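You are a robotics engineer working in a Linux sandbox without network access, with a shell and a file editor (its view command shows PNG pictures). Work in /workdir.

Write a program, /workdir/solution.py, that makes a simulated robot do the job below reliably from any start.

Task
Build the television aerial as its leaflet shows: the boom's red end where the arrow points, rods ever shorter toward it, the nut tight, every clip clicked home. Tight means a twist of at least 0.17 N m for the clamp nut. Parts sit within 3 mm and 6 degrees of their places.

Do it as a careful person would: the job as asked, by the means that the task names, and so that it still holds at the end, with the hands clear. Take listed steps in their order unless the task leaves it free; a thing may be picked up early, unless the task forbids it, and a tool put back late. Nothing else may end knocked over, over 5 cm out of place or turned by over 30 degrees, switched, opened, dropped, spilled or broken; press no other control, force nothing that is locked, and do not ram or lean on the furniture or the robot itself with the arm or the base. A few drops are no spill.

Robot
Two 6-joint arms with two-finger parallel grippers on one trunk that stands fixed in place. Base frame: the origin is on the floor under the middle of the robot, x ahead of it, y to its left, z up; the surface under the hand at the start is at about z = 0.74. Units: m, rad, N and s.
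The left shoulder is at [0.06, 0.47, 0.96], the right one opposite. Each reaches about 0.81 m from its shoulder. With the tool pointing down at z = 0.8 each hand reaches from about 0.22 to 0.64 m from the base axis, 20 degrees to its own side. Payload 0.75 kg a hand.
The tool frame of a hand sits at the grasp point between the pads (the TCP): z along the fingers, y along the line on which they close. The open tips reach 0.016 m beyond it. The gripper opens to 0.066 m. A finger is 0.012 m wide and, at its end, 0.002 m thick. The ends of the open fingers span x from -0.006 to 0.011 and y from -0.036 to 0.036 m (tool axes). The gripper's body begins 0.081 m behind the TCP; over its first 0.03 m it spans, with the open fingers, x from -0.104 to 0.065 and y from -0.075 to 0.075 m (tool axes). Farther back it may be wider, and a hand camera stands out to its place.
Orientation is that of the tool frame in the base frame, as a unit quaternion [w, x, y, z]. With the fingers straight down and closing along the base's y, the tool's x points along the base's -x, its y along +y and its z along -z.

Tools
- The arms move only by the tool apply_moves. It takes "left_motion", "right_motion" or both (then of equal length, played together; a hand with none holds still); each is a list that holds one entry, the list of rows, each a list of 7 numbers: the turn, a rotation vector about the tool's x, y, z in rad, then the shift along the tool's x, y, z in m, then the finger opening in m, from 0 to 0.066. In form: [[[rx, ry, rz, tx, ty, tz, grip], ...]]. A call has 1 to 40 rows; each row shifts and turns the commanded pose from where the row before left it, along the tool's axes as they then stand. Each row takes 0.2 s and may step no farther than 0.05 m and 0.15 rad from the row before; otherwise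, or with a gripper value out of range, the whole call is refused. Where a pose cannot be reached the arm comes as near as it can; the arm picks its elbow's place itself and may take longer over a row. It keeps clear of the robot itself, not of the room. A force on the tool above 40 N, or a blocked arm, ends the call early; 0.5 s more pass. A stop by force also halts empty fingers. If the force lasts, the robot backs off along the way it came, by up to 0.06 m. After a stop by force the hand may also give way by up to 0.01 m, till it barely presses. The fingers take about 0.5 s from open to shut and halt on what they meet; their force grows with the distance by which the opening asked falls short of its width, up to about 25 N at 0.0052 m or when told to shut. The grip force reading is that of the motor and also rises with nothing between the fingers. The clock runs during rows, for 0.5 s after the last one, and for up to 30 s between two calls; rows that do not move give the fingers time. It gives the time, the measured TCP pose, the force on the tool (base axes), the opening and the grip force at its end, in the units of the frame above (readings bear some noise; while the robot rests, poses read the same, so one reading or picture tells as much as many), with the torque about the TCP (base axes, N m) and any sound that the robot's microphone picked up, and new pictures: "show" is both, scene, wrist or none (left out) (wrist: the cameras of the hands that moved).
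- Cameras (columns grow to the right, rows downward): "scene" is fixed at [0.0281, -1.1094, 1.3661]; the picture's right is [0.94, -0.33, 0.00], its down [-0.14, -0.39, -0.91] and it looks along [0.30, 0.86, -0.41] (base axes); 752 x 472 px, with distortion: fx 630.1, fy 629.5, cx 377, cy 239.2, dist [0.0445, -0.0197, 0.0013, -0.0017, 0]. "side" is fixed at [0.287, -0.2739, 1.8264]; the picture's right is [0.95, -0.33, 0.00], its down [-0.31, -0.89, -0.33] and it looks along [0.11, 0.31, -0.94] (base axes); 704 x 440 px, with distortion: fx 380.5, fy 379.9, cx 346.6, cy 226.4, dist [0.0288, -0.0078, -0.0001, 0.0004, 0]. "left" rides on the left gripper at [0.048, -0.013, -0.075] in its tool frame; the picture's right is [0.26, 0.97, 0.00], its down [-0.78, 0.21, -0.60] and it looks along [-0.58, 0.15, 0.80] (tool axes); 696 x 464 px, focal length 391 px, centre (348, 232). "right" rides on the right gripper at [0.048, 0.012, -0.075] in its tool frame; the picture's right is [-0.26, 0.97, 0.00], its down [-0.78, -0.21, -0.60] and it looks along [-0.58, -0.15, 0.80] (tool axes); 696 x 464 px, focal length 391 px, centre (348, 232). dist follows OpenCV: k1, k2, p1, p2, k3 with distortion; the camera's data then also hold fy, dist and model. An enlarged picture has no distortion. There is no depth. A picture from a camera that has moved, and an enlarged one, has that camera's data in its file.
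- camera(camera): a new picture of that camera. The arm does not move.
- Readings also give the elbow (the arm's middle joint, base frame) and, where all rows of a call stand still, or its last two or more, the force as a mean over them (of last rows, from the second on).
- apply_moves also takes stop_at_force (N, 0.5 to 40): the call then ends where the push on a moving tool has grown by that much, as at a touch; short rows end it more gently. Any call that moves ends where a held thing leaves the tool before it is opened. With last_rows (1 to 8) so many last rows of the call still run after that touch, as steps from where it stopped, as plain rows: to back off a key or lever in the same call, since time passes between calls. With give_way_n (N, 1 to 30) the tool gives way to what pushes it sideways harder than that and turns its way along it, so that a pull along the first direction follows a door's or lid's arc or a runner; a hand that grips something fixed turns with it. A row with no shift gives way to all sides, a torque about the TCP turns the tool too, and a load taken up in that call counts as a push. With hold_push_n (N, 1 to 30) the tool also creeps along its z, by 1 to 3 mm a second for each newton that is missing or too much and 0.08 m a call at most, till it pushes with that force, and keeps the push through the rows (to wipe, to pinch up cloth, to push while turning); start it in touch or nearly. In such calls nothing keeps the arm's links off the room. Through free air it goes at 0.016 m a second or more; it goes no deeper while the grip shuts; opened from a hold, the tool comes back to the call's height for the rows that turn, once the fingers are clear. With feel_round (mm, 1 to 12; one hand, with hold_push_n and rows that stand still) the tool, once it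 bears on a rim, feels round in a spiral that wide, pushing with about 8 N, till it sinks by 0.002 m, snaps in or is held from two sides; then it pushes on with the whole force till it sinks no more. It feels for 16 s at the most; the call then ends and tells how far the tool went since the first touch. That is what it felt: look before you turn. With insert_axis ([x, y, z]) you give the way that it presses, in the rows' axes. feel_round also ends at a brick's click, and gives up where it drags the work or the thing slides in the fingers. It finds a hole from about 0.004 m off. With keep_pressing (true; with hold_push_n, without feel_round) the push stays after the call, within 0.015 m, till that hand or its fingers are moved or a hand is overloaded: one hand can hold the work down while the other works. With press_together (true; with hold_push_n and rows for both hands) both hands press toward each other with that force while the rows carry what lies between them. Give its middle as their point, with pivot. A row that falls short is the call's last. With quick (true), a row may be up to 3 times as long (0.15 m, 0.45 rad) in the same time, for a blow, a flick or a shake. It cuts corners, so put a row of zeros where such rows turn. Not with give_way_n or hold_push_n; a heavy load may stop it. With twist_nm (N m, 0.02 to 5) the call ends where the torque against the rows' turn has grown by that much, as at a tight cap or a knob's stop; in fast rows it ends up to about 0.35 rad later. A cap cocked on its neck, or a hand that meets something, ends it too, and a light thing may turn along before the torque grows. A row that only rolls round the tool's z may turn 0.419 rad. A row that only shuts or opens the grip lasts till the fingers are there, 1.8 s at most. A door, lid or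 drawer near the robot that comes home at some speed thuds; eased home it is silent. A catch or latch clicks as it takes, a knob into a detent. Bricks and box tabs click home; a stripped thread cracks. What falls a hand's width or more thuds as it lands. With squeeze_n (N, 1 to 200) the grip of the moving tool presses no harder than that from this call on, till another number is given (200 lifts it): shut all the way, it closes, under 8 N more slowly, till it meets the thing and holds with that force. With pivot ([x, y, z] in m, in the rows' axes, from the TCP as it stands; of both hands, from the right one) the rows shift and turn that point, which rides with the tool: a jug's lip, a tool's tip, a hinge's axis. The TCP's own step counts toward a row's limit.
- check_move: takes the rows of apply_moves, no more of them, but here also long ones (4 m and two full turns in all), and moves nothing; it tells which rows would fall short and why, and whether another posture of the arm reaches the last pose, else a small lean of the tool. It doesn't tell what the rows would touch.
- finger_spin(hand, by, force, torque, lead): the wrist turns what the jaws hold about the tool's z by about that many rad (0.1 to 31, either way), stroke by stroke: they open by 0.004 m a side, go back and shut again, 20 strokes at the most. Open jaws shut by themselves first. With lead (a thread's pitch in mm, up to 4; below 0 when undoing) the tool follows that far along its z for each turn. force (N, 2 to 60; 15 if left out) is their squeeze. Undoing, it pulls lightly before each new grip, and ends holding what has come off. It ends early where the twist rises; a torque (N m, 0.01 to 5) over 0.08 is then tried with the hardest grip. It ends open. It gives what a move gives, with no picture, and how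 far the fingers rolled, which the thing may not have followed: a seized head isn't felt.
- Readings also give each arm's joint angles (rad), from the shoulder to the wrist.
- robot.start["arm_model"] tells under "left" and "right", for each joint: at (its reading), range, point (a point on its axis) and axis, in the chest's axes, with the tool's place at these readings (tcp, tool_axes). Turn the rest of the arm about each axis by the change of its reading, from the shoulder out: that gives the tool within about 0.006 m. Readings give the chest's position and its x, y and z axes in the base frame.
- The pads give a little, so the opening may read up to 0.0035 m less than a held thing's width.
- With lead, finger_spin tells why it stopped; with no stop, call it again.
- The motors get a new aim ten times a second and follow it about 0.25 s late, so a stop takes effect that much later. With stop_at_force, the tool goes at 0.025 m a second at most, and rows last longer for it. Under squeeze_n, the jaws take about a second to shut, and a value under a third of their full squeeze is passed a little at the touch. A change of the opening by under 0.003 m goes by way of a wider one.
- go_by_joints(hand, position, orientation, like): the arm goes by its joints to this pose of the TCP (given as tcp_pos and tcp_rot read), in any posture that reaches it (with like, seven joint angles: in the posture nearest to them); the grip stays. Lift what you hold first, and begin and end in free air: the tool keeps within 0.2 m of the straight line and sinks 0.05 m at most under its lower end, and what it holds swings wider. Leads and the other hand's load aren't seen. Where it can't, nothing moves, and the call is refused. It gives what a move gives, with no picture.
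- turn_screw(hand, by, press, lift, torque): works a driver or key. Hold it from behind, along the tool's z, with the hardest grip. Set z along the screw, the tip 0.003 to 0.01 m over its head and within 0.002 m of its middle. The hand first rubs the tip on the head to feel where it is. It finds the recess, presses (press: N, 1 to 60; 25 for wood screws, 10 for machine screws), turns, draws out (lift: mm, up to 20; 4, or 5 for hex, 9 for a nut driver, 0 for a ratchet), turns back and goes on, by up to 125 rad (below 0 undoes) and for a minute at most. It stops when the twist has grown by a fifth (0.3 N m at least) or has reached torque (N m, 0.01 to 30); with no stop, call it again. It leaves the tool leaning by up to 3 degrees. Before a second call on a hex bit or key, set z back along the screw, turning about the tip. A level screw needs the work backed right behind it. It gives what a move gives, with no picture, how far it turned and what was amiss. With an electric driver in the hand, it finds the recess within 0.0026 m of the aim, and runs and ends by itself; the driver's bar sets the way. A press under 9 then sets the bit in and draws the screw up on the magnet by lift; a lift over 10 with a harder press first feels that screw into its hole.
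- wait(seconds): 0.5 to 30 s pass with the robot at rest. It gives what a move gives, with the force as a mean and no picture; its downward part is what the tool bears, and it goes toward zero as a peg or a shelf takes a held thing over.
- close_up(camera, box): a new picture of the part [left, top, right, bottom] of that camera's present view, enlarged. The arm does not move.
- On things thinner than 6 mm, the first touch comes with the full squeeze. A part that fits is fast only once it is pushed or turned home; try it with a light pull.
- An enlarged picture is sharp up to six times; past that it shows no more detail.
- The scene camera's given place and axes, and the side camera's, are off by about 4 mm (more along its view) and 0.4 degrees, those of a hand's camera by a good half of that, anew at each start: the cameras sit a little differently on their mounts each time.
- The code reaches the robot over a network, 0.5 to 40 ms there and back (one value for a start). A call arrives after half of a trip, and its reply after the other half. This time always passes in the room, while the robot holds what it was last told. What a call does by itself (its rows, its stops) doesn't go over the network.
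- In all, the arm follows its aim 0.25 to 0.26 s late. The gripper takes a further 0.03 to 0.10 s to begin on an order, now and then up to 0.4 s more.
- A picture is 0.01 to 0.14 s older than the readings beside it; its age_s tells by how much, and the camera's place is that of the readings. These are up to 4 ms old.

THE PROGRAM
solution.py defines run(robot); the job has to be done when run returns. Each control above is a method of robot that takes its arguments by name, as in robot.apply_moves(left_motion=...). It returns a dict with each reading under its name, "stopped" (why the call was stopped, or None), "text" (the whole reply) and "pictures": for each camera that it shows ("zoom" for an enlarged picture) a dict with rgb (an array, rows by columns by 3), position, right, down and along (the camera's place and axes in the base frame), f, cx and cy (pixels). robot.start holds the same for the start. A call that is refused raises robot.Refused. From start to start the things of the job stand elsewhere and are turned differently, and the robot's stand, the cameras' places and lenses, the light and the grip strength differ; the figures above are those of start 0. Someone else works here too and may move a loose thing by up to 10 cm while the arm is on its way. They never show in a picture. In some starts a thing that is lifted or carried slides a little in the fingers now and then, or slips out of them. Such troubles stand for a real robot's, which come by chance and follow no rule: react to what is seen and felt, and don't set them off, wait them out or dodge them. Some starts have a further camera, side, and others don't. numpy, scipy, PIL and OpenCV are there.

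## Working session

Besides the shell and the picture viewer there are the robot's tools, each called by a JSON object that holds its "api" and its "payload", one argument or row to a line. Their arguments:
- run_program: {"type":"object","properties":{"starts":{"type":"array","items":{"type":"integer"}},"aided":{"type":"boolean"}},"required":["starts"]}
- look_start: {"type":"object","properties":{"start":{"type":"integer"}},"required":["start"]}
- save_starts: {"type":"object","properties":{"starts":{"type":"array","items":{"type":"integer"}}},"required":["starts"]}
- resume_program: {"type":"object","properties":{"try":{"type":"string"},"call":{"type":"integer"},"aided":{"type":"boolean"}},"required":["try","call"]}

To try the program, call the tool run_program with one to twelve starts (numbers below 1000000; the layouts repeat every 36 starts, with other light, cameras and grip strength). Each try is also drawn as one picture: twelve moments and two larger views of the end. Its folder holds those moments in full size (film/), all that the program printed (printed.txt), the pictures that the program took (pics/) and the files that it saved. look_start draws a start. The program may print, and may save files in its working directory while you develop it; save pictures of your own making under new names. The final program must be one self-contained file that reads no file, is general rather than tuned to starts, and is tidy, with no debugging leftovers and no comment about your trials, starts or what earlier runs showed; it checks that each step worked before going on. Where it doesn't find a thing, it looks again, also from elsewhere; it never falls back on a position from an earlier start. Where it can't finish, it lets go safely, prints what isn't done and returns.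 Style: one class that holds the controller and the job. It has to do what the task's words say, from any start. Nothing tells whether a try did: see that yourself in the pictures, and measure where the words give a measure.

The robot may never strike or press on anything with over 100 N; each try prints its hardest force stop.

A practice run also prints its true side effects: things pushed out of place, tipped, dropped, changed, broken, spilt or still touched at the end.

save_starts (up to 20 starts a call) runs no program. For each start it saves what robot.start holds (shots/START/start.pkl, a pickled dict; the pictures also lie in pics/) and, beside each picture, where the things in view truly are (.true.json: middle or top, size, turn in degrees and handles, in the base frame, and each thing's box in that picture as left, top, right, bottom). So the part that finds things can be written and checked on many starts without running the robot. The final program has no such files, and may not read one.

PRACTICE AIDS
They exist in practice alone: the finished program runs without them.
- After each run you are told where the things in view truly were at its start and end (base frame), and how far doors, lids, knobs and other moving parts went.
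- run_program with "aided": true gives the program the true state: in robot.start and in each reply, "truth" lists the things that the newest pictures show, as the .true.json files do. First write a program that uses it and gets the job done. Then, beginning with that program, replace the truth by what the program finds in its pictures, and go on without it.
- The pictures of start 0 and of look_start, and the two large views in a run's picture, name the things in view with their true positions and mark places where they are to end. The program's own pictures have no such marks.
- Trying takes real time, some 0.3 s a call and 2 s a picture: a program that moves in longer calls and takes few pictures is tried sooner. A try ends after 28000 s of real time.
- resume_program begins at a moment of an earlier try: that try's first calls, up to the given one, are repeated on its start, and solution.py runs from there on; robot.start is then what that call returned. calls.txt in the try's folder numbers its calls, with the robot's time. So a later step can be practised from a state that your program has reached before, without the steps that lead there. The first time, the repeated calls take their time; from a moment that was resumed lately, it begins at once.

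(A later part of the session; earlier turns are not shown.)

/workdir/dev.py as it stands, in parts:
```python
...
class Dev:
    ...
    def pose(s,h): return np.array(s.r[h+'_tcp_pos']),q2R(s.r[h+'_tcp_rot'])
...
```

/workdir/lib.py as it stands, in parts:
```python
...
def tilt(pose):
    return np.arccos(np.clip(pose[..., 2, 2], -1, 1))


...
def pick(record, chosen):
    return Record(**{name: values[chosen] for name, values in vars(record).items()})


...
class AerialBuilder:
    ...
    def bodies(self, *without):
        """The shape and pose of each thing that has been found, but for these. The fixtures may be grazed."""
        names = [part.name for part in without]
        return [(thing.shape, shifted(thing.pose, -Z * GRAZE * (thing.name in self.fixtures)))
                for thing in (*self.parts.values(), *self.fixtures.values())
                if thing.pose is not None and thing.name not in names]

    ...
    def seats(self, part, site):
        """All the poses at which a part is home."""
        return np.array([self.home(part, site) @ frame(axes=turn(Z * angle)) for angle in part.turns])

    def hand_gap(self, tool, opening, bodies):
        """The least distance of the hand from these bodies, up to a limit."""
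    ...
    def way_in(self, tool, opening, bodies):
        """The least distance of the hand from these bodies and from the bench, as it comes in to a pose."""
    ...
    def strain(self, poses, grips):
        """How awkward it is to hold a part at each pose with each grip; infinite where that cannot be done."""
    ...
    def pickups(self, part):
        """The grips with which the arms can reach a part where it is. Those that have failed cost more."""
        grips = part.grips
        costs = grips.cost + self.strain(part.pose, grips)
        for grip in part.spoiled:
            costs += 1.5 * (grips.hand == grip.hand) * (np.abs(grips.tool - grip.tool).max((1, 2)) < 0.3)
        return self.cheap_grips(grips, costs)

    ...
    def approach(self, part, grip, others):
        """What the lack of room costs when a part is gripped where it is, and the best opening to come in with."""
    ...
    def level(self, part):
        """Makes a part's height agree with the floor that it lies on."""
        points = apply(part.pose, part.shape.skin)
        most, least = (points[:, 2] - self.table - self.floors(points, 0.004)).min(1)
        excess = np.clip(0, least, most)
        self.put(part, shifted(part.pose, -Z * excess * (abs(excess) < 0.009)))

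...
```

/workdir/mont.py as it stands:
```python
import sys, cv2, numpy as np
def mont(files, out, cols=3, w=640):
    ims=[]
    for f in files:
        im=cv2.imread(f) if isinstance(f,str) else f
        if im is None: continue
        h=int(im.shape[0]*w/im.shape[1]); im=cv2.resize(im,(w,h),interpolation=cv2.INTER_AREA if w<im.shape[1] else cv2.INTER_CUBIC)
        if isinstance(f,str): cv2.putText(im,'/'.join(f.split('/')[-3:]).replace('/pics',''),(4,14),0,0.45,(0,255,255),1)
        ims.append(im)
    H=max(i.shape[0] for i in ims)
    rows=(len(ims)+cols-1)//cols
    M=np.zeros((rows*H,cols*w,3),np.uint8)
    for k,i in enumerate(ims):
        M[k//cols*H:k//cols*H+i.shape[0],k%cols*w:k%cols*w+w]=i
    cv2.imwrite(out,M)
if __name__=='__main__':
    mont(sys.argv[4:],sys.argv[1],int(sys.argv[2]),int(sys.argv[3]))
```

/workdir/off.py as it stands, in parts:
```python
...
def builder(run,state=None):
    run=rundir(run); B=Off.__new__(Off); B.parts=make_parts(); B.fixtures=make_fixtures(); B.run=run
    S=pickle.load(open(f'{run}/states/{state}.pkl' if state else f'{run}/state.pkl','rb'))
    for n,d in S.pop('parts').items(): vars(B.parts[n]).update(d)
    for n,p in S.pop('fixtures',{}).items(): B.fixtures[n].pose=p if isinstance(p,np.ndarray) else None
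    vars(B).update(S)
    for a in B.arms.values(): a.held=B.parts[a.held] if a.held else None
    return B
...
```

```bash
cd /workdir && cat src/57_find.py && cat off.py && cat tmp/dbg.py | head -40 && cat ed.py build.py
```

```text
    # ---------------------------------------------------------- finding parts

    def plan_view(self, views, height):
        """The views merged into one picture of the bench from above, sharp at this height, and one of their edges."""
        total, count = np.zeros((*BENCH.shape[:2], 4), np.float32), np.zeros(BENCH.shape[:2], np.float32)
        for view in views:
            pixels = np.float32(self.project(view, BENCH + Z * height))
            inside = cv2.erode(self.free_mask(view), np.ones((7, 7)), borderValue=0)
            weight = cv2.remap(cv2.blur(inside, (15, 15)) * (inside > 0), pixels, None, cv2.INTER_LINEAR) / 255
            weight = np.float32(weight / ((BENCH + Z * height - view.camera[:3, 3]) ** 2).sum(2) ** 2)
            layers = np.dstack([self.colours(view), cv2.blur(self.edges(view).max(0), (3, 3))])
            total += weight[..., None] * cv2.remap(layers, pixels, None, cv2.INTER_LINEAR)
            count += weight
        total /= np.maximum(count, 1e-3)[..., None]
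        edges = total[..., 3] / 255
        return Record(picture=total[..., :3].copy(), edges=edges, known=count > 1, threaded=self.threaded(edges))

    @staticmethod
    def threaded(edges):
        """How much each place looks like a plain block with a rod coming out on both sides."""
        def along(first, last, aside=0):
            kernel = np.zeros((53, 53), np.float32)
            cv2.line(kernel, *(np.int32(26.5 + axes @ [length, aside]) for length in (first, last)), 1)
            return cv2.filter2D(edges, -1, kernel / kernel.sum())

        best = np.zeros_like(edges)
        for angle in np.linspace(0, np.pi, 30, endpoint=False):
            axes = turn(Z * angle)[:2, :2]
            around = np.maximum(along(-3, 3), (along(-24, 24, 6) + along(-24, 24, -6)) / 2)
            best = np.maximum(best, np.minimum(along(8, 24), along(-8, -24)) - around)
        return best

    @staticmethod
    def spots(mark, plans, allowed):
        """Places where the paint of a landmark stands out, the most striking first."""
        size, best = mark.size / CELL, np.zeros(BENCH.shape[:2], np.float32)
        for plan in plans:
            like = likeness(plan.picture, mark.paint, True) * plan.known
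            blurred = cv2.GaussianBlur(np.log(plan.picture + 20), None, size / 3)
            xx, yy, xy = (cv2.Sobel(blurred, -1, *order) * size ** 2 / 4 for order in ((2, 0), (0, 2), (1, 1)))
            blob = np.sqrt(np.maximum((xx * yy - xy ** 2).sum(2), 0)).clip(0, 0.6)
            inner, outer = (cv2.GaussianBlur(like, None, size * share) for share in (0.3, 0.9))
            striking = np.maximum(inner - outer, 0) + inner * blob
            if mark.on_rod:
                striking = striking / 4 + inner * cv2.GaussianBlur(plan.threaded, None, 1) * 4
            best = np.maximum(best, striking)
        best *= allowed
        peaks = np.argwhere((best == cv2.dilate(best, np.ones((9, 9)))) & (best > 0.05))
        return BENCH[tuple(peaks[np.argsort(-best[tuple(peaks.T)])].T)]

    def edges(self, view):
        """For each of eight directions, how much each pixel is on an edge that faces that way."""
        if "edges" not in view.cache:
            image = cv2.GaussianBlur(self.colours(view), None, 0.7)
            across, down = (cv2.Sobel(image, -1, *order) / 4 for order in ((1, 0), (0, 1)))
            a, b, c = ((first * second).mean(2) for first, second in ((across, across), (down, down), (across, down)))
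            strength = np.hypot(a - b, 2 * c)
            merit = strength / (strength + image.mean(2) + 20)
            angle = np.arctan2(2 * c, a - b)
            view.cache["edges"] = np.uint8([255 * merit * np.maximum(np.cos(angle - step * np.pi / 4), 0) ** 2
                                            for step in range(8)])
        return view.cache["edges"]

    def edge_maps(self, view, paint):
        """For each direction, how near each pixel is to an edge of this paint."""
        if paint not in view.cache:
            like = cv2.dilate(likeness(self.colours(view), paint), np.ones((3, 3)))
            maps = [cv2.blur(cv2.dilate(np.uint8(edges * like), np.ones((3, 3))), (3, 3)) for edges in self.edges(view)]
            view.cache[paint] = np.where(self.free_mask(view), maps, BLANK).astype(np.uint8)
        return view.cache[paint]

    def scan(self, shape, poses, shifts, views):
        """How well the silhouette of a shape meets edges, at each of these poses with each of these shifts."""
        along = shape.end - shape.start
        lengths = np.linalg.norm(along, axis=1) * np.sqrt(PAINT_TRUST[shape.paint])
        edges = np.flatnonzero(lengths > 0.0012)
        middles, scores = (shape.start + shape.end)[edges] / 2, np.zeros((len(poses), len(shifts)))
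        axes, places = poses[:, :3, :3], poses[:, :3, 3]
        for view in views:
            eyes = np.einsum("nji,nj->ni", axes, view.camera[:3, 3] - places)
            first, second = (eyes @ normals[edges].T > (normals[edges] * middles).sum(1)
                             for normals in (shape.first, shape.second))
            which, edge = np.nonzero((first != second) | (first & shape.flat[edges]))
            points = np.einsum("nij,nj->ni", axes[which], middles[edge]) + places[which]
            pixels = self.project(view, points)
            run = self.project(view, points + np.einsum("nij,nj->ni", axes[which], along[edges[edge]]) * 0.1) - pixels
            weights = np.linalg.norm(run, axis=1) * 10 * np.sqrt(PAINT_TRUST[shape.paint[edges[edge]]])
            direction = np.round(np.arctan2(run[:, 0], -run[:, 1]) * 8 / np.pi).astype(int) % 8
            middle = np.median(points, axis=0)
            offsets = np.round(self.project(view, middle + shifts) - self.project(view, middle)).astype(int)
            inside = np.all((pixels + offsets.min(0) > 0) & (pixels + offsets.max(0) < view.size - 1), axis=1)
            width, height = view.size
            index = (direction * height + np.round(pixels[:, 1]).astype(int)) * width + np.round(pixels[:, 0]).astype(int)
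            for paint in np.unique(shape.paint):
                chosen = np.flatnonzero(inside & (shape.paint[edges[edge]] == paint))
                values = self.edge_maps(view, paint).ravel()[index[chosen, None] + offsets @ [1, width]]
                totals = csr_matrix((weights[chosen], (which[chosen], np.arange(len(chosen)))), (len(poses), len(chosen)))
                scores += totals @ (values - np.float32(BLANK))
        return scores / 255

    def best_views(self, views, point, count=4):
        """The views that show a point most clearly."""
        def worth(view):
            around = self.project(view, point + 0.015 * np.array([X, Y, -X, -Y, 0 * Z]))
            free = cv2.remap(self.free_mask(view), np.float32(around)[None], None, cv2.INTER_NEAREST).mean() / 255
            return free ** 2 / np.linalg.norm(point - view.camera[:3, 3]) * (free > 0.5)

        return [view for view in sorted(views, key=worth, reverse=True)[:count] if worth(view)]

    def guesses(self, part, shape, spot, scene):
        """The likeliest poses of a part with its landmark near a spot, for each way that it can lie, with scores."""
        step = min(0.005 / np.linalg.norm(shape.skin[:, :2] - part.landmark.point[:2], axis=1).max(), 0.2)
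        reach = np.arange(-part.landmark.reach, part.landmark.reach + 0.001, 0.0025)
        shifts = np.array([(x, y, z) for x in reach for y in reach for z in scene.floors])
        views, found = self.best_views(scene.views, spot + Z * (self.table + 0.015), 3), []
        for up in (Z, *part.sides, *part.slants):
            resting, poses = turn(upright(up)), []
            level = self.table - (shape.skin @ resting[2]).min()
            span = 2 * np.pi / len(part.turns) if abs(up[2]) == 1 else 2 * np.pi
            for angle in np.linspace(0, span, int(span / step) + 1, endpoint=False):
                axes = turn(Z * angle) @ resting
                poses.append(frame((spot - axes @ part.landmark.point) * [1, 1, 0] + Z * level, axes))
            scores = self.scan(shape, np.array(poses), shifts, views)
            found += self.distinct([(row.max(), shifted(pose, shifts[row.argmax()]))
                                    for pose, row in zip(poses, scores)], 2)
        return found

    @staticmethod
    def distinct(guesses, count):
        """The best few of these scored poses that differ from each other."""
        found = []
        for score, pose in sorted(guesses, key=lambda guess: -guess[0]):
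            if all(np.linalg.norm(difference(pose, other) / np.repeat([0.008, 0.3], 3)) > 1 for _, other in found):
                found.append((score, pose))
                if len(found) == count:
                    break
        return found

    @staticmethod
    def lying_weight(part, pose, shift, lean, yaw):
        """The weight of the pose of a part that lies on the bench. The boom lies flat on its long faces."""
        weight = weight_of(shift, [lean, lean, yaw])
        weight[3:, 3:] += (part.name == "boom") * np.outer(pose[:3, 0], pose[:3, 0]) / 0.005 ** 2
        return weight

    def refine(self, part, shape, pose, views):
        """Fits a guess, lying level or aslant, and says how much of the pictures that explains."""
        around, results = self.bodies(*self.family(part)), []
        views = views if shape.radius > 0.1 else self.best_views(views, apply(pose, shape.centre), 5)
        for lean, reaches in ((0.15, (8, 6, 4, 3)), (0.004, (6, 4, 3)))[:1 + (np.linalg.norm(lean_of(pose)) < 0.01)]:
            found = self.fit(shape, pose, views, self.lying_weight(part, pose, 0.004, lean, 0.15), around, reaches)
            found.merit = (1.1 if lean < 0.1 else 1) * (found.met.sum() - 0.2 * found.shown.sum())
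            results.append(found)
        return max(results, key=lambda found: found.merit)

    def scene_of(self, views, floors=FLOORS):
        """Views, the heights at which things may lie in them, and their plan views at such heights."""
        plans = [self.plan_view(views, self.table + floor + 0.009) for floor in floors]
        return Record(views=views, floors=floors, plans=plans)

    def has_its_colour(self, part, pose, views):
        """Whether the block of a rod has its own colour, rather than that of another rod."""
        point = apply(pose, part.landmark.point)
        paints = [other.landmark.paint for other in self.parts.values() if other.landmark.on_rod]
        patches = [cv2.getRectSubPix(self.colours(view), (5, 5), self.project(view, point).tolist())
                   for view in self.best_views(views, point)]
        votes = likeness(np.reshape(patches, (-1, 1, 3)), paints).sum(0)
        return paints[votes.argmax()] == part.landmark.paint

    def find(self, part, scene, allowed, seeds=(), effort=1):
        """Looks for a part in the allowed cells and at the seeds, notes its pose and says whether it is there."""
        shape, allowed = self.whole_shape(part), np.uint8(allowed)
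        for view in scene.views:
            view.cache = {key: kept for key, kept in view.cache.items() if isinstance(key, str) or key in shape.paint}
        for other in self.parts.values():
            if other.pose is not None and other.name not in [member.name for member in self.family(part)]:
                allowed[cells_of(apply(other.pose, other.shape.skin))] = 0
        for mirage in part.mirages:
            allowed[np.linalg.norm((BENCH - mirage)[..., :2], axis=2) < 0.02] = 0
        spots = self.spots(part.landmark, scene.plans, cv2.erode(allowed, np.ones((3, 3))))
        guesses = [guess for spot in (*seeds, *spots[:part.landmark.tries * effort])
                   for guess in self.guesses(part, shape, spot * [1, 1, 0], scene)
                   if not part.landmark.on_rod or self.has_its_colour(part, guess[1], scene.views)]
        guesses = self.distinct(guesses, 8 + 4 * effort)
        results = [self.refine(part, shape, pose, scene.views) for score, pose in guesses if score > 0.4 * guesses[0][0]]
        self.found = (spots, guesses, results)  #DEV
        others = [apply(pose, other.centre) for other, pose in self.bodies(*self.family(part), *self.fixtures.values())]
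        best = max((found for found in results if found.score > part.landmark.score and all(
            np.linalg.norm(apply(found.pose, part.shape.centre) - centre) > 0.01 for centre in others)),
            key=lambda found: found.merit, default=None)
        if best:
            self.note('find', part, best, np.zeros(1))  #DEV
            self.put(part, best.pose)
            part.lost = False
        return best is not None

    def find_fixture(self, fixture, scene):
        """Finds a board by its paint and its outline."""
        plan, shape, guesses = scene.plans[0], fixture.shape, []
        logs = np.log(plan.picture + 8) - PAINT_TABLE[shape.paint[0], :3]
        like = np.exp(-(logs.mean(2) / 0.35) ** 2 - (logs.std(2) / 0.05) ** 2) * plan.known
        for angle in np.radians(np.arange(-20, 20.5)):
            inside, outline = np.zeros((2, 201, 201), np.float32)
            corners = shape.high * [(1, 1, 0), (-1, 1, 0), (-1, -1, 0), (1, -1, 0)] @ turn(Z * angle).T
            corners = np.int32(corners[:, 1::-1] / CELL + 100.5)
            cv2.fillConvexPoly(inside, corners, 1)
            cv2.polylines(outline, [corners], True, 1, 2)
            response = (cv2.filter2D(like, -1, inside) * cv2.filter2D(plan.edges.clip(0, 0.3), -1, outline)
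                        * (BENCH[..., 0] < 0.6))
            place = BENCH[np.unravel_index(response.argmax(), response.shape)]
            guesses.append((response.max(), frame(place + Z * self.table, turn(Z * angle))))
        found = self.fit(shape, max(guesses, key=lambda guess: guess[0])[1], scene.views,
                         weight_of([0.006, 0.006, 0.002], [0.004, 0.004, 0.03]), self.bodies(fixture), (12, 8, 5, 3))
        self.note('fixture', fixture, found, np.zeros(1))  #DEV
        self.found = found  #DEV
        if found.score > 0.35:
            fixture.pose = frame([*found.pose[:2, 3], self.table], turn(Z * heading(found.pose)))
"""offline helper: load dev views, states and fits.  python3 off.py RUN f1 f2 ... draws fits (vN = plain view) to tmp/m.png"""
import pickle, numpy as np, cv2, sys, glob, time, os
import lib; from lib import *
from mont import mont
np.set_printoptions(precision=2, suppress=True, linewidth=200)
class Off(AerialBuilder):
    def say(self,*a): print(*[('%.3g' % x if isinstance(x, float) else x) for x in a])
    def note(self,what,part,found,step): print(what,part.name,found.met.round(),found.shown.round(),step*1e3)
def rundir(run): return run if os.path.isdir(str(run)) else sorted(glob.glob(f'/workdir/runs/{run}*'))[0]
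def builder(run,state=None):
    run=rundir(run); B=Off.__new__(Off); B.parts=make_parts(); B.fixtures=make_fixtures(); B.run=run
    S=pickle.load(open(f'{run}/states/{state}.pkl' if state else f'{run}/state.pkl','rb'))
    for n,d in S.pop('parts').items(): vars(B.parts[n]).update(d)
    for n,p in S.pop('fixtures',{}).items(): B.fixtures[n].pose=p if isinstance(p,np.ndarray) else None
    vars(B).update(S)
    for a in B.arms.values(): a.held=B.parts[a.held] if a.held else None
    return B
def load(B,n):
    d=pickle.load(open(f'{B.run}/views/{n:03d}.pkl','rb')); arm=B.arms[d['hand']]
    arm.joints,arm.width=d['joints'],d['width']
    rgb=cv2.imread(f'{B.run}/views/{n:03d}.png')[...,::-1].copy()
    v=B.view_of(arm,dict(rgb=rgb,f=d['f'],cx=d['centre'][0]+.5,cy=d['centre'][1]+.5)); v.n=n
    return v
def draw(B,v,bodies,occ=(),g=.8,scale=1,im=None,col=(0,255,0)):
    if im is None:
        im=(255*(v.rgb[...,::-1]/255.)**g).astype(np.uint8).copy()
        if scale!=1: im=cv2.resize(im,None,fx=scale,fy=scale,interpolation=cv2.INTER_CUBIC)
    for sh,po in bodies:
        o=B.outline(sh,po,v,5/scale); o=pick(o,~B.hidden(v,o.world,list(bodies)+list(occ)+v.blockers))
        for p,r in zip((o.pixels+.5)*scale-.5,o.rim): cv2.circle(im,tuple(int(x) for x in np.round(p*16)),10,col if r else (255,255,0),-1,cv2.LINE_AA,4)
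    return im
def getfit(B,k):
    what,name,poses,last,found=pickle.load(open(f'{B.run}/fits/{k}.pkl','rb'))
    for n,(p,f) in poses.items(): B.parts[n].pose,B.parts[n].fitting=p,f
    part=B.parts[name]; return what,part,last,found
def showfit(B,k,scale=1,crop=False):
    what,part,last,found=getfit(B,k); v=load(B,last[1][-1])
    if part.pose is None: part.pose=found.pose
    im=draw(B,v,[(B.whole_shape(part),found.seen[-1])],B.bodies(*B.family(part)),scale=scale)
    if crop:
        c=(B.project(v,apply(v.tool,[0.003,0,.015]) if what=='hold' or len(B.family(part))>1 else apply(found.seen[-1],part.shape.centre))*scale).astype(int)
        im=cv2.getRectSubPix(im,(696,464),(float(c[0]),float(c[1])))
    cv2.putText(im,f'f{k} {what} {part.name} v{v.n} {found.met[-1]:.0f}/{found.shown[-1]:.0f}',(4,16),0,.55,(0,255,255),2); return im
if __name__=='__main__':
    B=builder(sys.argv[1]); ims=[]
    for a in sys.argv[2:]:
        ims.append(f'{B.run}/views/{int(a[1:]):03d}.png' if a[0]=='v' else showfit(B,int(a[1:]),3,True) if a[0]=='z' else showfit(B,int(a.lstrip('f'))))
    mont(ims,'tmp/m.png',2 if len(ims)<5 else 3,696 if len(ims)<5 else 600)
from tplan import *
def why(B,n):
    k=B.parts[n]; B.level(k); g=B.pickups(k); print(n,k.pose[:3,3]*1e3,np.degrees(tilt(k.pose)),'pickups',len(g.cost),g.cost[:3])
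    oth=B.bodies(k)
    for i in range(min(len(g.cost),3)):
        gr=pick(g,i); t=k.pose@gr.tool
        print('  ',B.approach(k,gr,oth),'self',B.hand_gap(t,gr.width+.004,[(k.shape,k.pose)])*1e3,[(m,round(B.way_in(t,gr.width+.007,[(o.shape,o.pose)])*1e3,1)) for m,o in {**B.parts,**B.fixtures}.items() if o is not k and o.pose is not None and B.way_in(t,gr.width+.007,[(o.shape,o.pose)])<.003][:4])
    s=B.seats(k,B.parts['foot'].pose); c=B.strain(s,g); print('   seat min',c.min() if c.size else None)
for s,n in ((8,'washer'),(9,'nut'),(16,'low reflector')): B=dry(s,False); why(B,n)
def sub(f,a,b,n=1):
    f='/workdir/src/'+f if '/' not in f else f
    import glob; f=glob.glob(f+'*')[0] if not f.endswith('.py') else f
    s=open(f).read(); assert s.count(a)>=1,(f,a); open(f,'w').write(s.replace(a,b) if n==0 else s.replace(a,b,n))
def between(f,a,b,new):
    import glob; f=glob.glob('/workdir/src/'+f+'*')[0]; s=open(f).read(); i=s.index(a); j=s.index(b,i) if b else len(s)
    open(f,'w').write(s[:i]+new+s[j:])
"""build.py [exp/foo.py]: concatenates src/ into lib.py; solution.py = lib + final run() or a dev experiment"""
import glob,sys
lib=''.join(open(f).read() for f in sorted(glob.glob('/workdir/src/*.py')))
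open('/workdir/lib.py','w').write(lib)
if len(sys.argv)>1:
    if sys.argv[1]!='lib':
        open('/workdir/solution.py','w').write(lib+'\n\n'+open('/workdir/exp/devbase.py').read()+'\n\n'+open(sys.argv[1]).read())
else:
    lib=''.join(l for l in lib.splitlines(True) if '#DEV' not in l)
    open('/workdir/solution.py','w').write(lib+'\n\ndef run(robot):\n    AerialBuilder(robot).build()\n')
```

```bash
cd /workdir && grep -n "stroke\|torques" runs/034_start13/log.txt | head -12; sed -n '/seat nut/,/stroke/p' runs/034_start13/log.txt | cut -c1-170 | head -70; grep -n "c13[3-9] \|c14[0-9] " runs/034_start13/readings.txt | cut -c1-200
```

```text
170:[278.3 c140] stroke -0.283 0.0903 True 19.3
175:[305.9 c163] torques [ 9.  10.9  4.2 -0.8 10.9  8.9  4.9  2.8  9.   3.2  9.   4.9  9.9  6.1  1.1  7.2]
179:[318.3 c170] stroke -0.306 -0.0796 False 20.9
185:[336.0 c179] stroke -0.304 -0.0983 False 19.4
190:[352.4 c187] stroke -0.311 -0.119 False 19.4
195:[368.9 c195] stroke -0.297 -0.0811 False 19.4
201:[386.9 c204] stroke -0.307 -0.0906 False 20.3
207:[405.0 c213] stroke -0.309 -0.0323 False 19.6
212:[420.4 c221] stroke -0.309 -0.0921 False 19.8
216:[434.6 c228] stroke -0.306 -0.0494 False 19.6
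221:[450.2 c236] stroke -0.3 -0.0491 False 20
227:[467.6 c245] stroke -0.3 -0.0719 False 20.3
[232.3 c116] seat nut right 0.184 [   0.4    0.5 -100. ]
[235.1 c117]  f83 track nut v [69] 0.62 of 91 [ 0.2  0.1 -0.6  0.   0.2 -1. ]
[236.5 c118]  f84 track nut v [69, 70] 0.61 of 132 [-0.3  0.1 -0.7  0.9  0.3 -0.1]
[241.6 c119]    settle [-0.7 -0.9 -0.1 -5.2 -1.  -0.5]
[242.8 c120] gripped nut 20.7 22 32.5
[242.8 c120]    off [-0.9 -1.5  0.1  5.  -7.3  0.1]
[244.5 c121]  f85 hold nut v [71] 0.52 of 162 [ 0.2 -0.   0.   0.3  5.8 -0. ]
[252.2 c123]  f86 hold nut v [72] 0.63 of 160 [-0.1  0.  -0.1  0.5 -7.4 -0.1]
[252.2 c123]  f87 track foot v [72] 0.65 of 777 [ 0.2 -0.8 -0.2 -0.7 -0.8 -1.9]
[252.2 c123] sight nut [-1.6 -0.7 34.  -8.  -0.9 -0.5]
[254.6 c125]  f88 hold nut v [73] 0.64 of 160 [-0.   0.  -0.   0.   0.1  0.1]
[254.6 c125]  f89 track foot v [72, 73] 0.65 of 729 [-0.2  0.   0.2  0.9  1.3  0.7]
[254.6 c125] sight nut [-0.7 -0.5 14.8 -4.1  3.8  1.5]
[257.4 c127]  f90 hold nut v [74] 0.64 of 159 [ 0.1 -0.  -0.2  2.   0.9 -0. ]
[257.4 c127]  f91 track foot v [73, 74] 0.62 of 677 [-0.7 -0.6  0.2  0.9  4.9 -0.1]
[257.4 c127] sight nut [-0.2 -0.3 -0.1  5.   0.4  3. ]
[259.1 c129]  f92 hold nut v [75] 0.64 of 159 [-0.  -0.   0.   1.2 -0.7  0.1]
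[259.1 c129]  f93 track foot v [74, 75] 0.63 of 678 [ 0.6  0.4 -0.3  0.5 -0.9 -0.8]
[259.1 c129] sight nut [-0.2 -0.2 -0.1  3.5  2.7  1.5]
[265.1 c133]  f94 track foot v [76] 0.67 of 806 [ 0.6 -0.1  0.8 -7.  -6.4  1.3]
[265.1 c133]  f95 check nut v [76] 0.52 of 101 [-0.1 -0.1 -0.4  4.5  8.4  3.8]
[265.1 c133] SAVED DONE nut real 1046 cpu 149
[267.3 c134]  f96 track foot v [77] 0.60 of 763 [-0.3  0.3 -1.6  4.5  2.1  1.5]
[270.4 c135]    settle [ 1.5 -0.   0.1  0.2  0.1 -4.1]
[272.2 c136]    settle [ 0.8  1.6  1.4  3.1 -5.2  0.1]
[273.8 c137]    settle [ 0.5  1.2  1.3  1.5 -3.6  0.1]
[278.3 c140]    ROBOT ['right hand out of reach, approached as far as the arm can: row 3 (row 3: joint 6 at its end (1 is at the shoulder); short by 0.002 m and 0.07 rad)
[278.3 c140] stroke -0.283 0.0903 True 19.3
129:c133 265.1 r [ 425.7 -103.4  911. ] F [-0.1 -1.3 -7.9] T [ 17. -27.   4.] q [  43.6   35.4   65.7    3.5   80.4 -141.3] w 65.7 0
130:c134 267.3 r [ 431.2 -100.2  879.8] F [2.8 3.5 4.4] T [-29.  24.   1.] q [  43.5   38.3   66.7    3.4   76.4 -157.5] w 33.7 0
131:c135 270.4 r [ 428.8 -101.7  844.9] F [ 5.   4.4 -0.4] T [ 3. -3. -2.] q [  43.4   40.1   70.4    3.8   70.9 -157.7] w 33.7 0
132:c136 272.2 r [ 429.5 -103.3  843.6] F [-0.8 -0.8 -1.1] T [-18.  29.   0.] q [  43.2   40.3   70.3    3.9   71.1 -157.7] w 33.7 0
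133:c137 273.8 r [ 429.8 -102.9  843.7] F [-2.9 -2.2 -3.1] T [ 18. -23.   2.] q [  43.2   40.3   70.3    3.9   71.  -157.7] w 33.7 0
134:c138 275.2 r [ 429.  -102.   843.9] F [ 8.2  7.4 -0.2] T [-14.  36.   1.] q [  43.3   40.3   70.3    4.    71.  -157.7] w 20.5 33
135:c139 276.8 r [ 429.  -102.1  843.8] F [4.3 5.1 7.7] T [-7. 13.  6.] q [  43.3   40.3   70.3    4.    71.  -157.7] w 20.5 33
136:c140 278.3 r [ 429.2 -102.5  843.6] F [1.5 1.6 1.7] T [-8.  1.  9.] q [  43.4   40.3   70.3    3.6   71.  -173.9] w 19.3 33
137:c141 279.9 r [ 429.2 -102.5  843.6] F [1.7 0.9 0.5] T [-20.   7.  10.] q [  43.4   40.3   70.3    3.6   71.  -173.9] w 19.3 33
138:c142 281.0 r [ 429.  -102.3  843.4] F [1.6 1.9 0.2] T [-18.   9.   6.] q [  43.4   40.3   70.4    3.7   70.9 -173.7] w 34.4 0
139:c143 282.8 r [ 429.5 -102.2  845.8] F [-4.3 -3.  -6.2] T [ 18. -29.   1.] q [  43.3   40.3   69.9    3.8   71.5 -157.4] w 34.4 0
140:c144 285.0 r [ 429.6 -100.9  842.6] F [-4.3 -3.7 -1.3] T [  8. -10.   3.] q [  43.3   40.6   69.9    4.    71.  -157.4] w 34.4 0
141:c145 286.8 r [ 428.7 -101.9  842.5] F [-3.4 -3.2 -2.3] T [ 21. -29.  -1.] q [  43.3   40.6   70.     4.    71.3 -157.4] w 34.4 0
142:c146 288.5 r [ 429.7 -101.4  843. ] F [7.3 7.1 0.7] T [-6.  5. -4.] q [  43.3   40.5   70.     4.    71.  -157.4] w 34.4 0
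143:c147 289.9 r [ 429.7 -101.5  843. ] F [5.6 6.2 0.3] T [-22.   6.  -1.] q [  43.3   40.5   70.     4.    71.  -157.4] w 20.7 33
144:c148 290.9 r [ 429.7 -101.5  843. ] F [ 3.   2.7 -0.3] T [-17.   7.   9.] q [  43.3   40.5   70.     4.    71.  -154.7] w 20.7 33
145:c149 291.9 r [ 429.9 -101.9  843. ] F [11.   8.6  0.7] T [-35.  18.  11.] q [  43.2   40.5   70.1    4.    71.  -152.1] w 20.7 34
```

```bash
cd /workdir && grep -l "twist_nm" exp/*.py; f=$(grep -l "twist_nm" exp/*.py | tail -1); cat $f | head -60; grep -l "twist" runs/*/log.txt | tail -5
```

```text
(no output)
```

```bash
cd /workdir && cat > tmp/why.py <<'E'
from off import *
def why(B,n):
    k=B.parts[n]; B.level(k); g=B.pickups(k); print(n,k.pose[:3,3]*1e3,np.degrees(tilt(k.pose)),'table',B.table,'pickups',len(g.cost),g.cost[:3])
    oth=B.bodies(k)
    for i in range(min(len(g.cost),6)):
        gr=pick(g,i); t=k.pose@gr.tool
        print('  ',B.approach(k,gr,oth),'self',B.hand_gap(t,gr.width+.004,[(k.shape,k.pose)])*1e3,'closed',B.hand_gap(t,gr.width-.002,oth)*1e3,[(m,round(B.way_in(t,gr.width+.007,[(o.shape,o.pose)])*1e3,1)) for m,o in {**B.parts,**B.fixtures}.items() if o is not k and o.pose is not None and B.way_in(t,gr.width+.007,[(o.shape,o.pose)])<.003][:4])
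    s=B.seats(k,B.parts['foot'].pose); c=B.strain(s,g); print('   seat min',c.min() if c.size else None)
if __name__=='__main__':
    B=builder(sys.argv[1],sys.argv[2]); why(B,sys.argv[3])
E
export OMP_NUM_THREADS=1; python3 build.py lib; PYTHONPATH=. python3 tmp/why.py 034_start0 112 washer
```

```text
Traceback (most recent call last):
  File "/workdir/tmp/why.py", line 1, in <module>
    from off import *
  File "/workdir/off.py", line 2, in <module>
    import pickle, numpy as np, cv2, sys, glob, time, os
ModuleNotFoundError: No module named 'cv2'
```

```bash
cd /workdir && echo $PYTHONPATH; export OMP_NUM_THREADS=1; cp tmp/why.py why.py; python3 why.py 034_start0 112 washer; ls exp; grep -n "twist" exp/*.py tmp/src_1800/* | cut -c1-220 | head
```

```text
washer [ 341.84 -278.71  755.95] 0.0006159791959419792 table 0.7402233139093022 pickups 209 [0. 0. 0.]
   (inf, 0.066) self 2.151748797114427 closed -0.023655571373001893 [('boom', np.float64(-2.3)), ('bracket', np.float64(2.4)), ('pink mat', np.float64(0.5))]
   (inf, 0.066) self 2.151748797114569 closed -4.134028504361068 [('bracket', np.float64(-4.7)), ('pink mat', np.float64(2.9))]
   (inf, 0.066) self 2.1439910691102337 closed -0.023652798857035084 [('boom', np.float64(-2.3)), ('pink mat', np.float64(-2.0))]
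   (inf, 0.066) self 2.1439910691102453 closed -1.0770750342812847 [('bracket', np.float64(-5.3))]
   (inf, 0.066) self 2.151748797114458 closed -0.023638339324935642 [('boom', np.float64(2.6)), ('pink mat', np.float64(-2.0))]
   (inf, 0.066) self 2.151748797114446 closed -0.02363118590587368 [('bracket', np.float64(-3.7))]
   seat min 0.11781974771651531
devbase.py
e1.py
e2.py
e3.py
e4.py
e5.py
e6.py
e7.py
e8.py
e9.py
full.py
sv.py
```

```bash
cd /workdir && grep -l "twist_nm" runs/*/calls.txt | head; for f in $(grep -l "twist_nm" runs/0[0-3][0-3]*/calls.txt runs/02*/calls.txt | sort -u | tail -3); do d=$(dirname $f); echo $d; tail -30 $d/log.txt | cut -c1-200; done; ls runs/034_start13; ls exp -la
```

```text
calls.txt
film
film.png
fits
log.txt
pics
printed.txt
readings.txt
solution.py
state.pkl
states
views
total 56
drwxr-xr-x  2 agent agent 4096 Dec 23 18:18 .
drwxr-xr-x 10 agent agent 4096 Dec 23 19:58 ..
-rw-r--r--  1 agent agent 4053 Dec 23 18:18 devbase.py
-rw-r--r--  1 agent agent 1989 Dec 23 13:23 e1.py
-rw-r--r--  1 agent agent 1241 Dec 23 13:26 e2.py
-rw-r--r--  1 agent agent 2388 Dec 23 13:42 e3.py
-rw-r--r--  1 agent agent 1140 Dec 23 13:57 e4.py
-rw-r--r--  1 agent agent 2102 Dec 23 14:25 e5.py
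-rw-r--r--  1 agent agent  988 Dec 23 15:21 e6.py
-rw-r--r--  1 agent agent   73 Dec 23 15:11 e7.py
-rw-r--r--  1 agent agent 1045 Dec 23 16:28 e8.py
-rw-r--r--  1 agent agent 1194 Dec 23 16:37 e9.py
-rw-r--r--  1 agent agent   29 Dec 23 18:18 full.py
-rw-r--r--  1 agent agent   73 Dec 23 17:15 sv.py
```

```bash
cd /workdir && grep -l "twist" runs/*/solution.py | tr '\n' ' '; echo; for d in $(grep -l "twist" runs/02*/solution.py runs/03[0-2]*/solution.py | xargs -n1 dirname); do if grep -q "twist\|torque" $d/log.txt; then echo $d; fi; done; head -c 600 runs/034_start13/calls.txt
```

```text
runs/009_start1/solution.py runs/009_start2/solution.py runs/010_start2/solution.py runs/011_start0/solution.py runs/012_start3/solution.py runs/012_start4/solution.py runs/013_start0/solution.py runs/014_start0/solution.py runs/015_start0/solution.py runs/016_start0/solution.py runs/017_start0/solution.py runs/018_start1/solution.py runs/018_start10/solution.py runs/018_start11/solution.py runs/018_start12/solution.py runs/018_start13/solution.py runs/018_start14/solution.py runs/018_start15/solution.py runs/018_start3/solution.py runs/018_start5/solution.py runs/018_start6/solution.py runs/018_start7/solution.py runs/018_start8/solution.py runs/019_start0/solution.py runs/020_start0/solution.py runs/021_start0/solution.py runs/022_start0/solution.py runs/023_start0/solution.py runs/024_start0/solution.py runs/025_start0/solution.py runs/026_start0/solution.py runs/027_start0/solution.py runs/034_start0/solution.py runs/034_start13/solution.py runs/034_start17/solution.py runs/034_start2/solution.py 
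runs/021_start0
runs/025_start0
runs/026_start0
1 3.7 s apply_moves
2 5.8 s apply_moves
3 9.4 s apply_moves
4 12.0 s apply_moves
5 14.8 s apply_moves
6 17.2 s apply_moves
7 20.9 s apply_moves
8 23.3 s apply_moves
9 25.3 s apply_moves
10 28.9 s apply_moves
11 31.6 s apply_moves
12 34.6 s apply_moves
13 37.0 s apply_moves
14 40.7 s apply_moves
15 73.0 s apply_moves
16 77.4 s apply_moves
17 78.8 s apply_moves
18 80.7 s apply_moves
19 82.2 s apply_moves
20 83.8 s apply_moves
21 84.9 s apply_moves
22 86.5 s apply_moves
23 94.1 s apply_moves
24 95.0 s apply_moves
25 96.2 s apply_moves
26 97.6 s apply_moves
27 98.7 s apply_moves
28 100.1 s apply_m
```

```bash
cd /workdir && for r in 025 026; do echo == $r; sed -n '/^def run/,$p' runs/${r}_start0/solution.py | head -40; grep -v "^\[.*\]  f[0-9]" runs/${r}_start0/log.txt | tail -32 | cut -c1-220; done
```

```text
== 025
def run(robot):
    B=Dev(robot,'/workdir/runs/024_start0/states/56.pkl'); P=B.parts; a=B.arms['right']; k=P['nut']; fit=B.fitting
    try:
        def roll(to,step,**o):
            n=int(abs(to-a.joints[5])/step)+1; d=(to-a.joints[5])/n; z=a.tool[:3,3].copy()
            B.read(robot.apply_moves(right_motion=[[[0,0,d,0,0,0,float(a.opening)]]*n],**o)); B.say('rolled',a.joints[5],(a.tool[:3,3]-z)*1e3,B.reply['right_wrist_torque'],a.width*1e3)
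        B.bear(a,B.over_seat(a,fit,.006),1)
        for i in range(12):
            roll(2.9,.3,twist_nm=.12)
            if B.reply['stopped']: break
            a.held=None; B.set_opening(a,.028); roll(-2.9,.41); B.set_opening(a,0,2)
            if i%2: v=B.photograph(a); B.track(P['foot'],[v]); f=B.fit(k.shape,k.pose,[v],weight_of([.0005,.0005,.003],.01),B.bodies(k)); B.put(k,f.pose); B.say('nut',(inverse(P['foot'].pose@fit)@k.pose)[:3,3]*1e3)
        B.save('snug')
    except Exception: B.say(traceback.format_exc()); B.save()
[205.1 c1]    ROBOT ['taken']
[210.5 c3] rolled 2.89 [-0.5 -1.2 -2.3] [-0.32, 0.29, 0.08] 21.2
[215.0 c5] rolled -2.88 [ 1.1 -0.5 -2.6] [0.26, -0.18, -0.03] 28.1
[222.6 c7] rolled 2.88 [-0.2 -0.2 -0.5] [0.27, -0.19, -0.03] 19.4
[227.0 c9] rolled -2.88 [ 1.2 -0.  -0.1] [-0.31, 0.19, 0.05] 27.7
[228.1 c11] nut [4.3 1.7 7.3]
[235.5 c12] rolled 2.88 [-1.4  0.4 -0.9] [0.11, -0.13, 0.03] 19.4
[240.0 c14] rolled -2.88 [ 0.3 -0.2  0. ] [-0.2, 0.21, -0.02] 27.4
[247.6 c16] rolled 2.89 [ 0.2  0.9 -0.7] [0.01, 0.04, 0.02] 19.4
[252.0 c18] rolled -2.89 [ 0.4 -0.8 -0. ] [-0.22, 0.13, 0.01] 27.7
[253.2 c20] nut [4.8 2.1 6.7]
[259.8 c21] rolled 2.89 [ 0.7  0.4 -1. ] [0.16, -0.15, 0.03] 19.4
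[264.2 c23] rolled -2.89 [-1.1 -0.3 -0.2] [-0.1, 0.2, -0.03] 27.4
[273.0 c25] rolled 2.88 [-0.1  0.5  0.4] [-0.02, 0.0, 0.06] 19.4
[277.5 c27] rolled -2.88 [ 0.3  0.4 -0.1] [-0.21, 0.23, 0.02] 27.4
[278.6 c29] nut [4.3 1.9 4.7]
[286.0 c30] rolled 2.88 [-0.7  0.  -0.2] [-0.28, 0.26, 0.06] 19.4
[290.6 c32] rolled -2.88 [ 0.4  0.1 -0.5] [0.23, -0.14, -0.07] 27.7
[294.6 c34]    ROBOT ['stopped in row 8 (right hand): the torque grew by the amount asked; the commanded pose is now the measured one']
[294.6 c34] rolled -0.96 [-0.3 -1.5 -0.2] [-0.18, 0.51, -0.15] 20.2
[294.6 c34] SAVED snug
== 026
def run(robot):
    B=Dev(robot,'/workdir/runs/025_start0/states/34.pkl'); P=B.parts; a=B.arms['right']; k=P['nut']; fit=B.fitting
    try:
        def roll(d,n=1,**o):
            B.read(robot.apply_moves(right_motion=[[[0,0,d,0,0,0,float(a.opening)]]*n],show='wrist',**o)); B.track(P['foot'],[B.latest_view(a)])
            B.say('rolled',a.joints[5]*1e3,np.array(B.reply['right_wrist_torque'])*100,a.width*1e3,'foot',heading(P['foot'].pose)*1e3)
        k.pose=P['foot'].pose@k.seat; k.fitting=k.seat
        B.set_opening(a,.03); roll(0); g=frame(apply(k.pose,[0,0,.024]),turn(Z*heading(a.tool@frame(axes=DOWN)))@DOWN); B.settle(a,g); B.set_opening(a,0,2)
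        for i in range(14): roll(.01 if i<8 else .03)
        B.set_opening(a,.035); B.move(a,a.tool@frame(-Z*.06),opening=OPEN); B.save('tight')
        k=P['dipole']; k.pose=at(.578+.005,-.124,B.table,114)
        p=B.plan(k,B.seats(k),True); B.say('plan',p.cost,p.arm.hand,(p.goal@p.grip.tool)[:3,2]); a=p.arm
        fit,vs=B.offer(k,p); B.fitting=fit; B.steer(a,fit,.014,.0004,vs); B.save('dipole above')
        for h,F in ((.008,0),(.004,0),(.002,0),(0,0),(0,2),(0,4),(0,6),(0,8),(0,11)):
            B.bear(a,B.over_seat(a,fit,h),F); B.sight(a,fit,vs)
            if B.heard: break
        B.bear(a,a.tool,0); let_go(B,k,a,fit)
    except Exception: B.say(traceback.format_exc()); B.save()
[305.7 c13] rolled -951 [ 24. -39.  19.] 19.4 foot 1.54e+03
[306.5 c14] rolled -942 [ 19. -38.  24.] 19.4 foot 1.54e+03
[307.3 c15] rolled -934 [ 18. -30.  25.] 19.4 foot 1.54e+03
[308.1 c16] rolled -923 [ 17. -27.  21.] 19.4 foot 1.54e+03
[308.9 c17] rolled -897 [ 11. -23.  28.] 19.4 foot 1.54e+03
[309.7 c18] rolled -869 [-11.  -2.  32.] 19.4 foot 1.54e+03
[310.5 c19] rolled -841 [-14.  -6.  29.] 19.4 foot 1.54e+03
[311.3 c20] rolled -810 [-25.  -1.  33.] 19.4 foot 1.54e+03
[312.1 c21] rolled -785 [-12.  -5.  35.] 19.4 foot 1.54e+03
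[312.9 c22] rolled -754 [ 11. -34.  34.] 19.4 foot 1.54e+03
[315.2 c24] SAVED tight
[315.2 c24] plan 3.42 right [ 0.3 -0.  -1. ]
[321.2 c27]    settle [-1.3 -0.7 -1.8] [-6.1 -0.6 -1.2]
[321.9 c28]    settle [-1.8  0.2 -0.6] [-4.2  4.2 -1.1]
[322.8 c29]    settle [ 1.3 -0.4 -0.8] [-0.2 -6.1 -2.6]
[323.8 c30]    settle [-0.4 -0.3 -2. ] [ 2.2  2.1 -5.1]
[325.6 c32] gripped dipole 37.8 32 25
[325.6 c32] Traceback (most recent call last):
  File "solution.py", line 1411, in run
    fit,vs=B.offer(k,p); B.fitting=fit; B.steer(a,fit,.014,.0004,vs); B.save('dipole above')
           ~~~~~~~^^^^^
  File "solution.py", line 1313, in offer
    self.take(part, plan)
    ~~~~~~~~~^^^^^^^^^^^^
  File "solution.py", line 1243, in take
    self.grasp(part, plan)
    ~~~~~~~~~~^^^^^^^^^^^^
  File "solution.py", line 1235, in grasp
    raise RuntimeError(f"the fingers did not close on the {part.name}")
RuntimeError: the fingers did not close on the dipole

[325.6 c32] SAVED 
```

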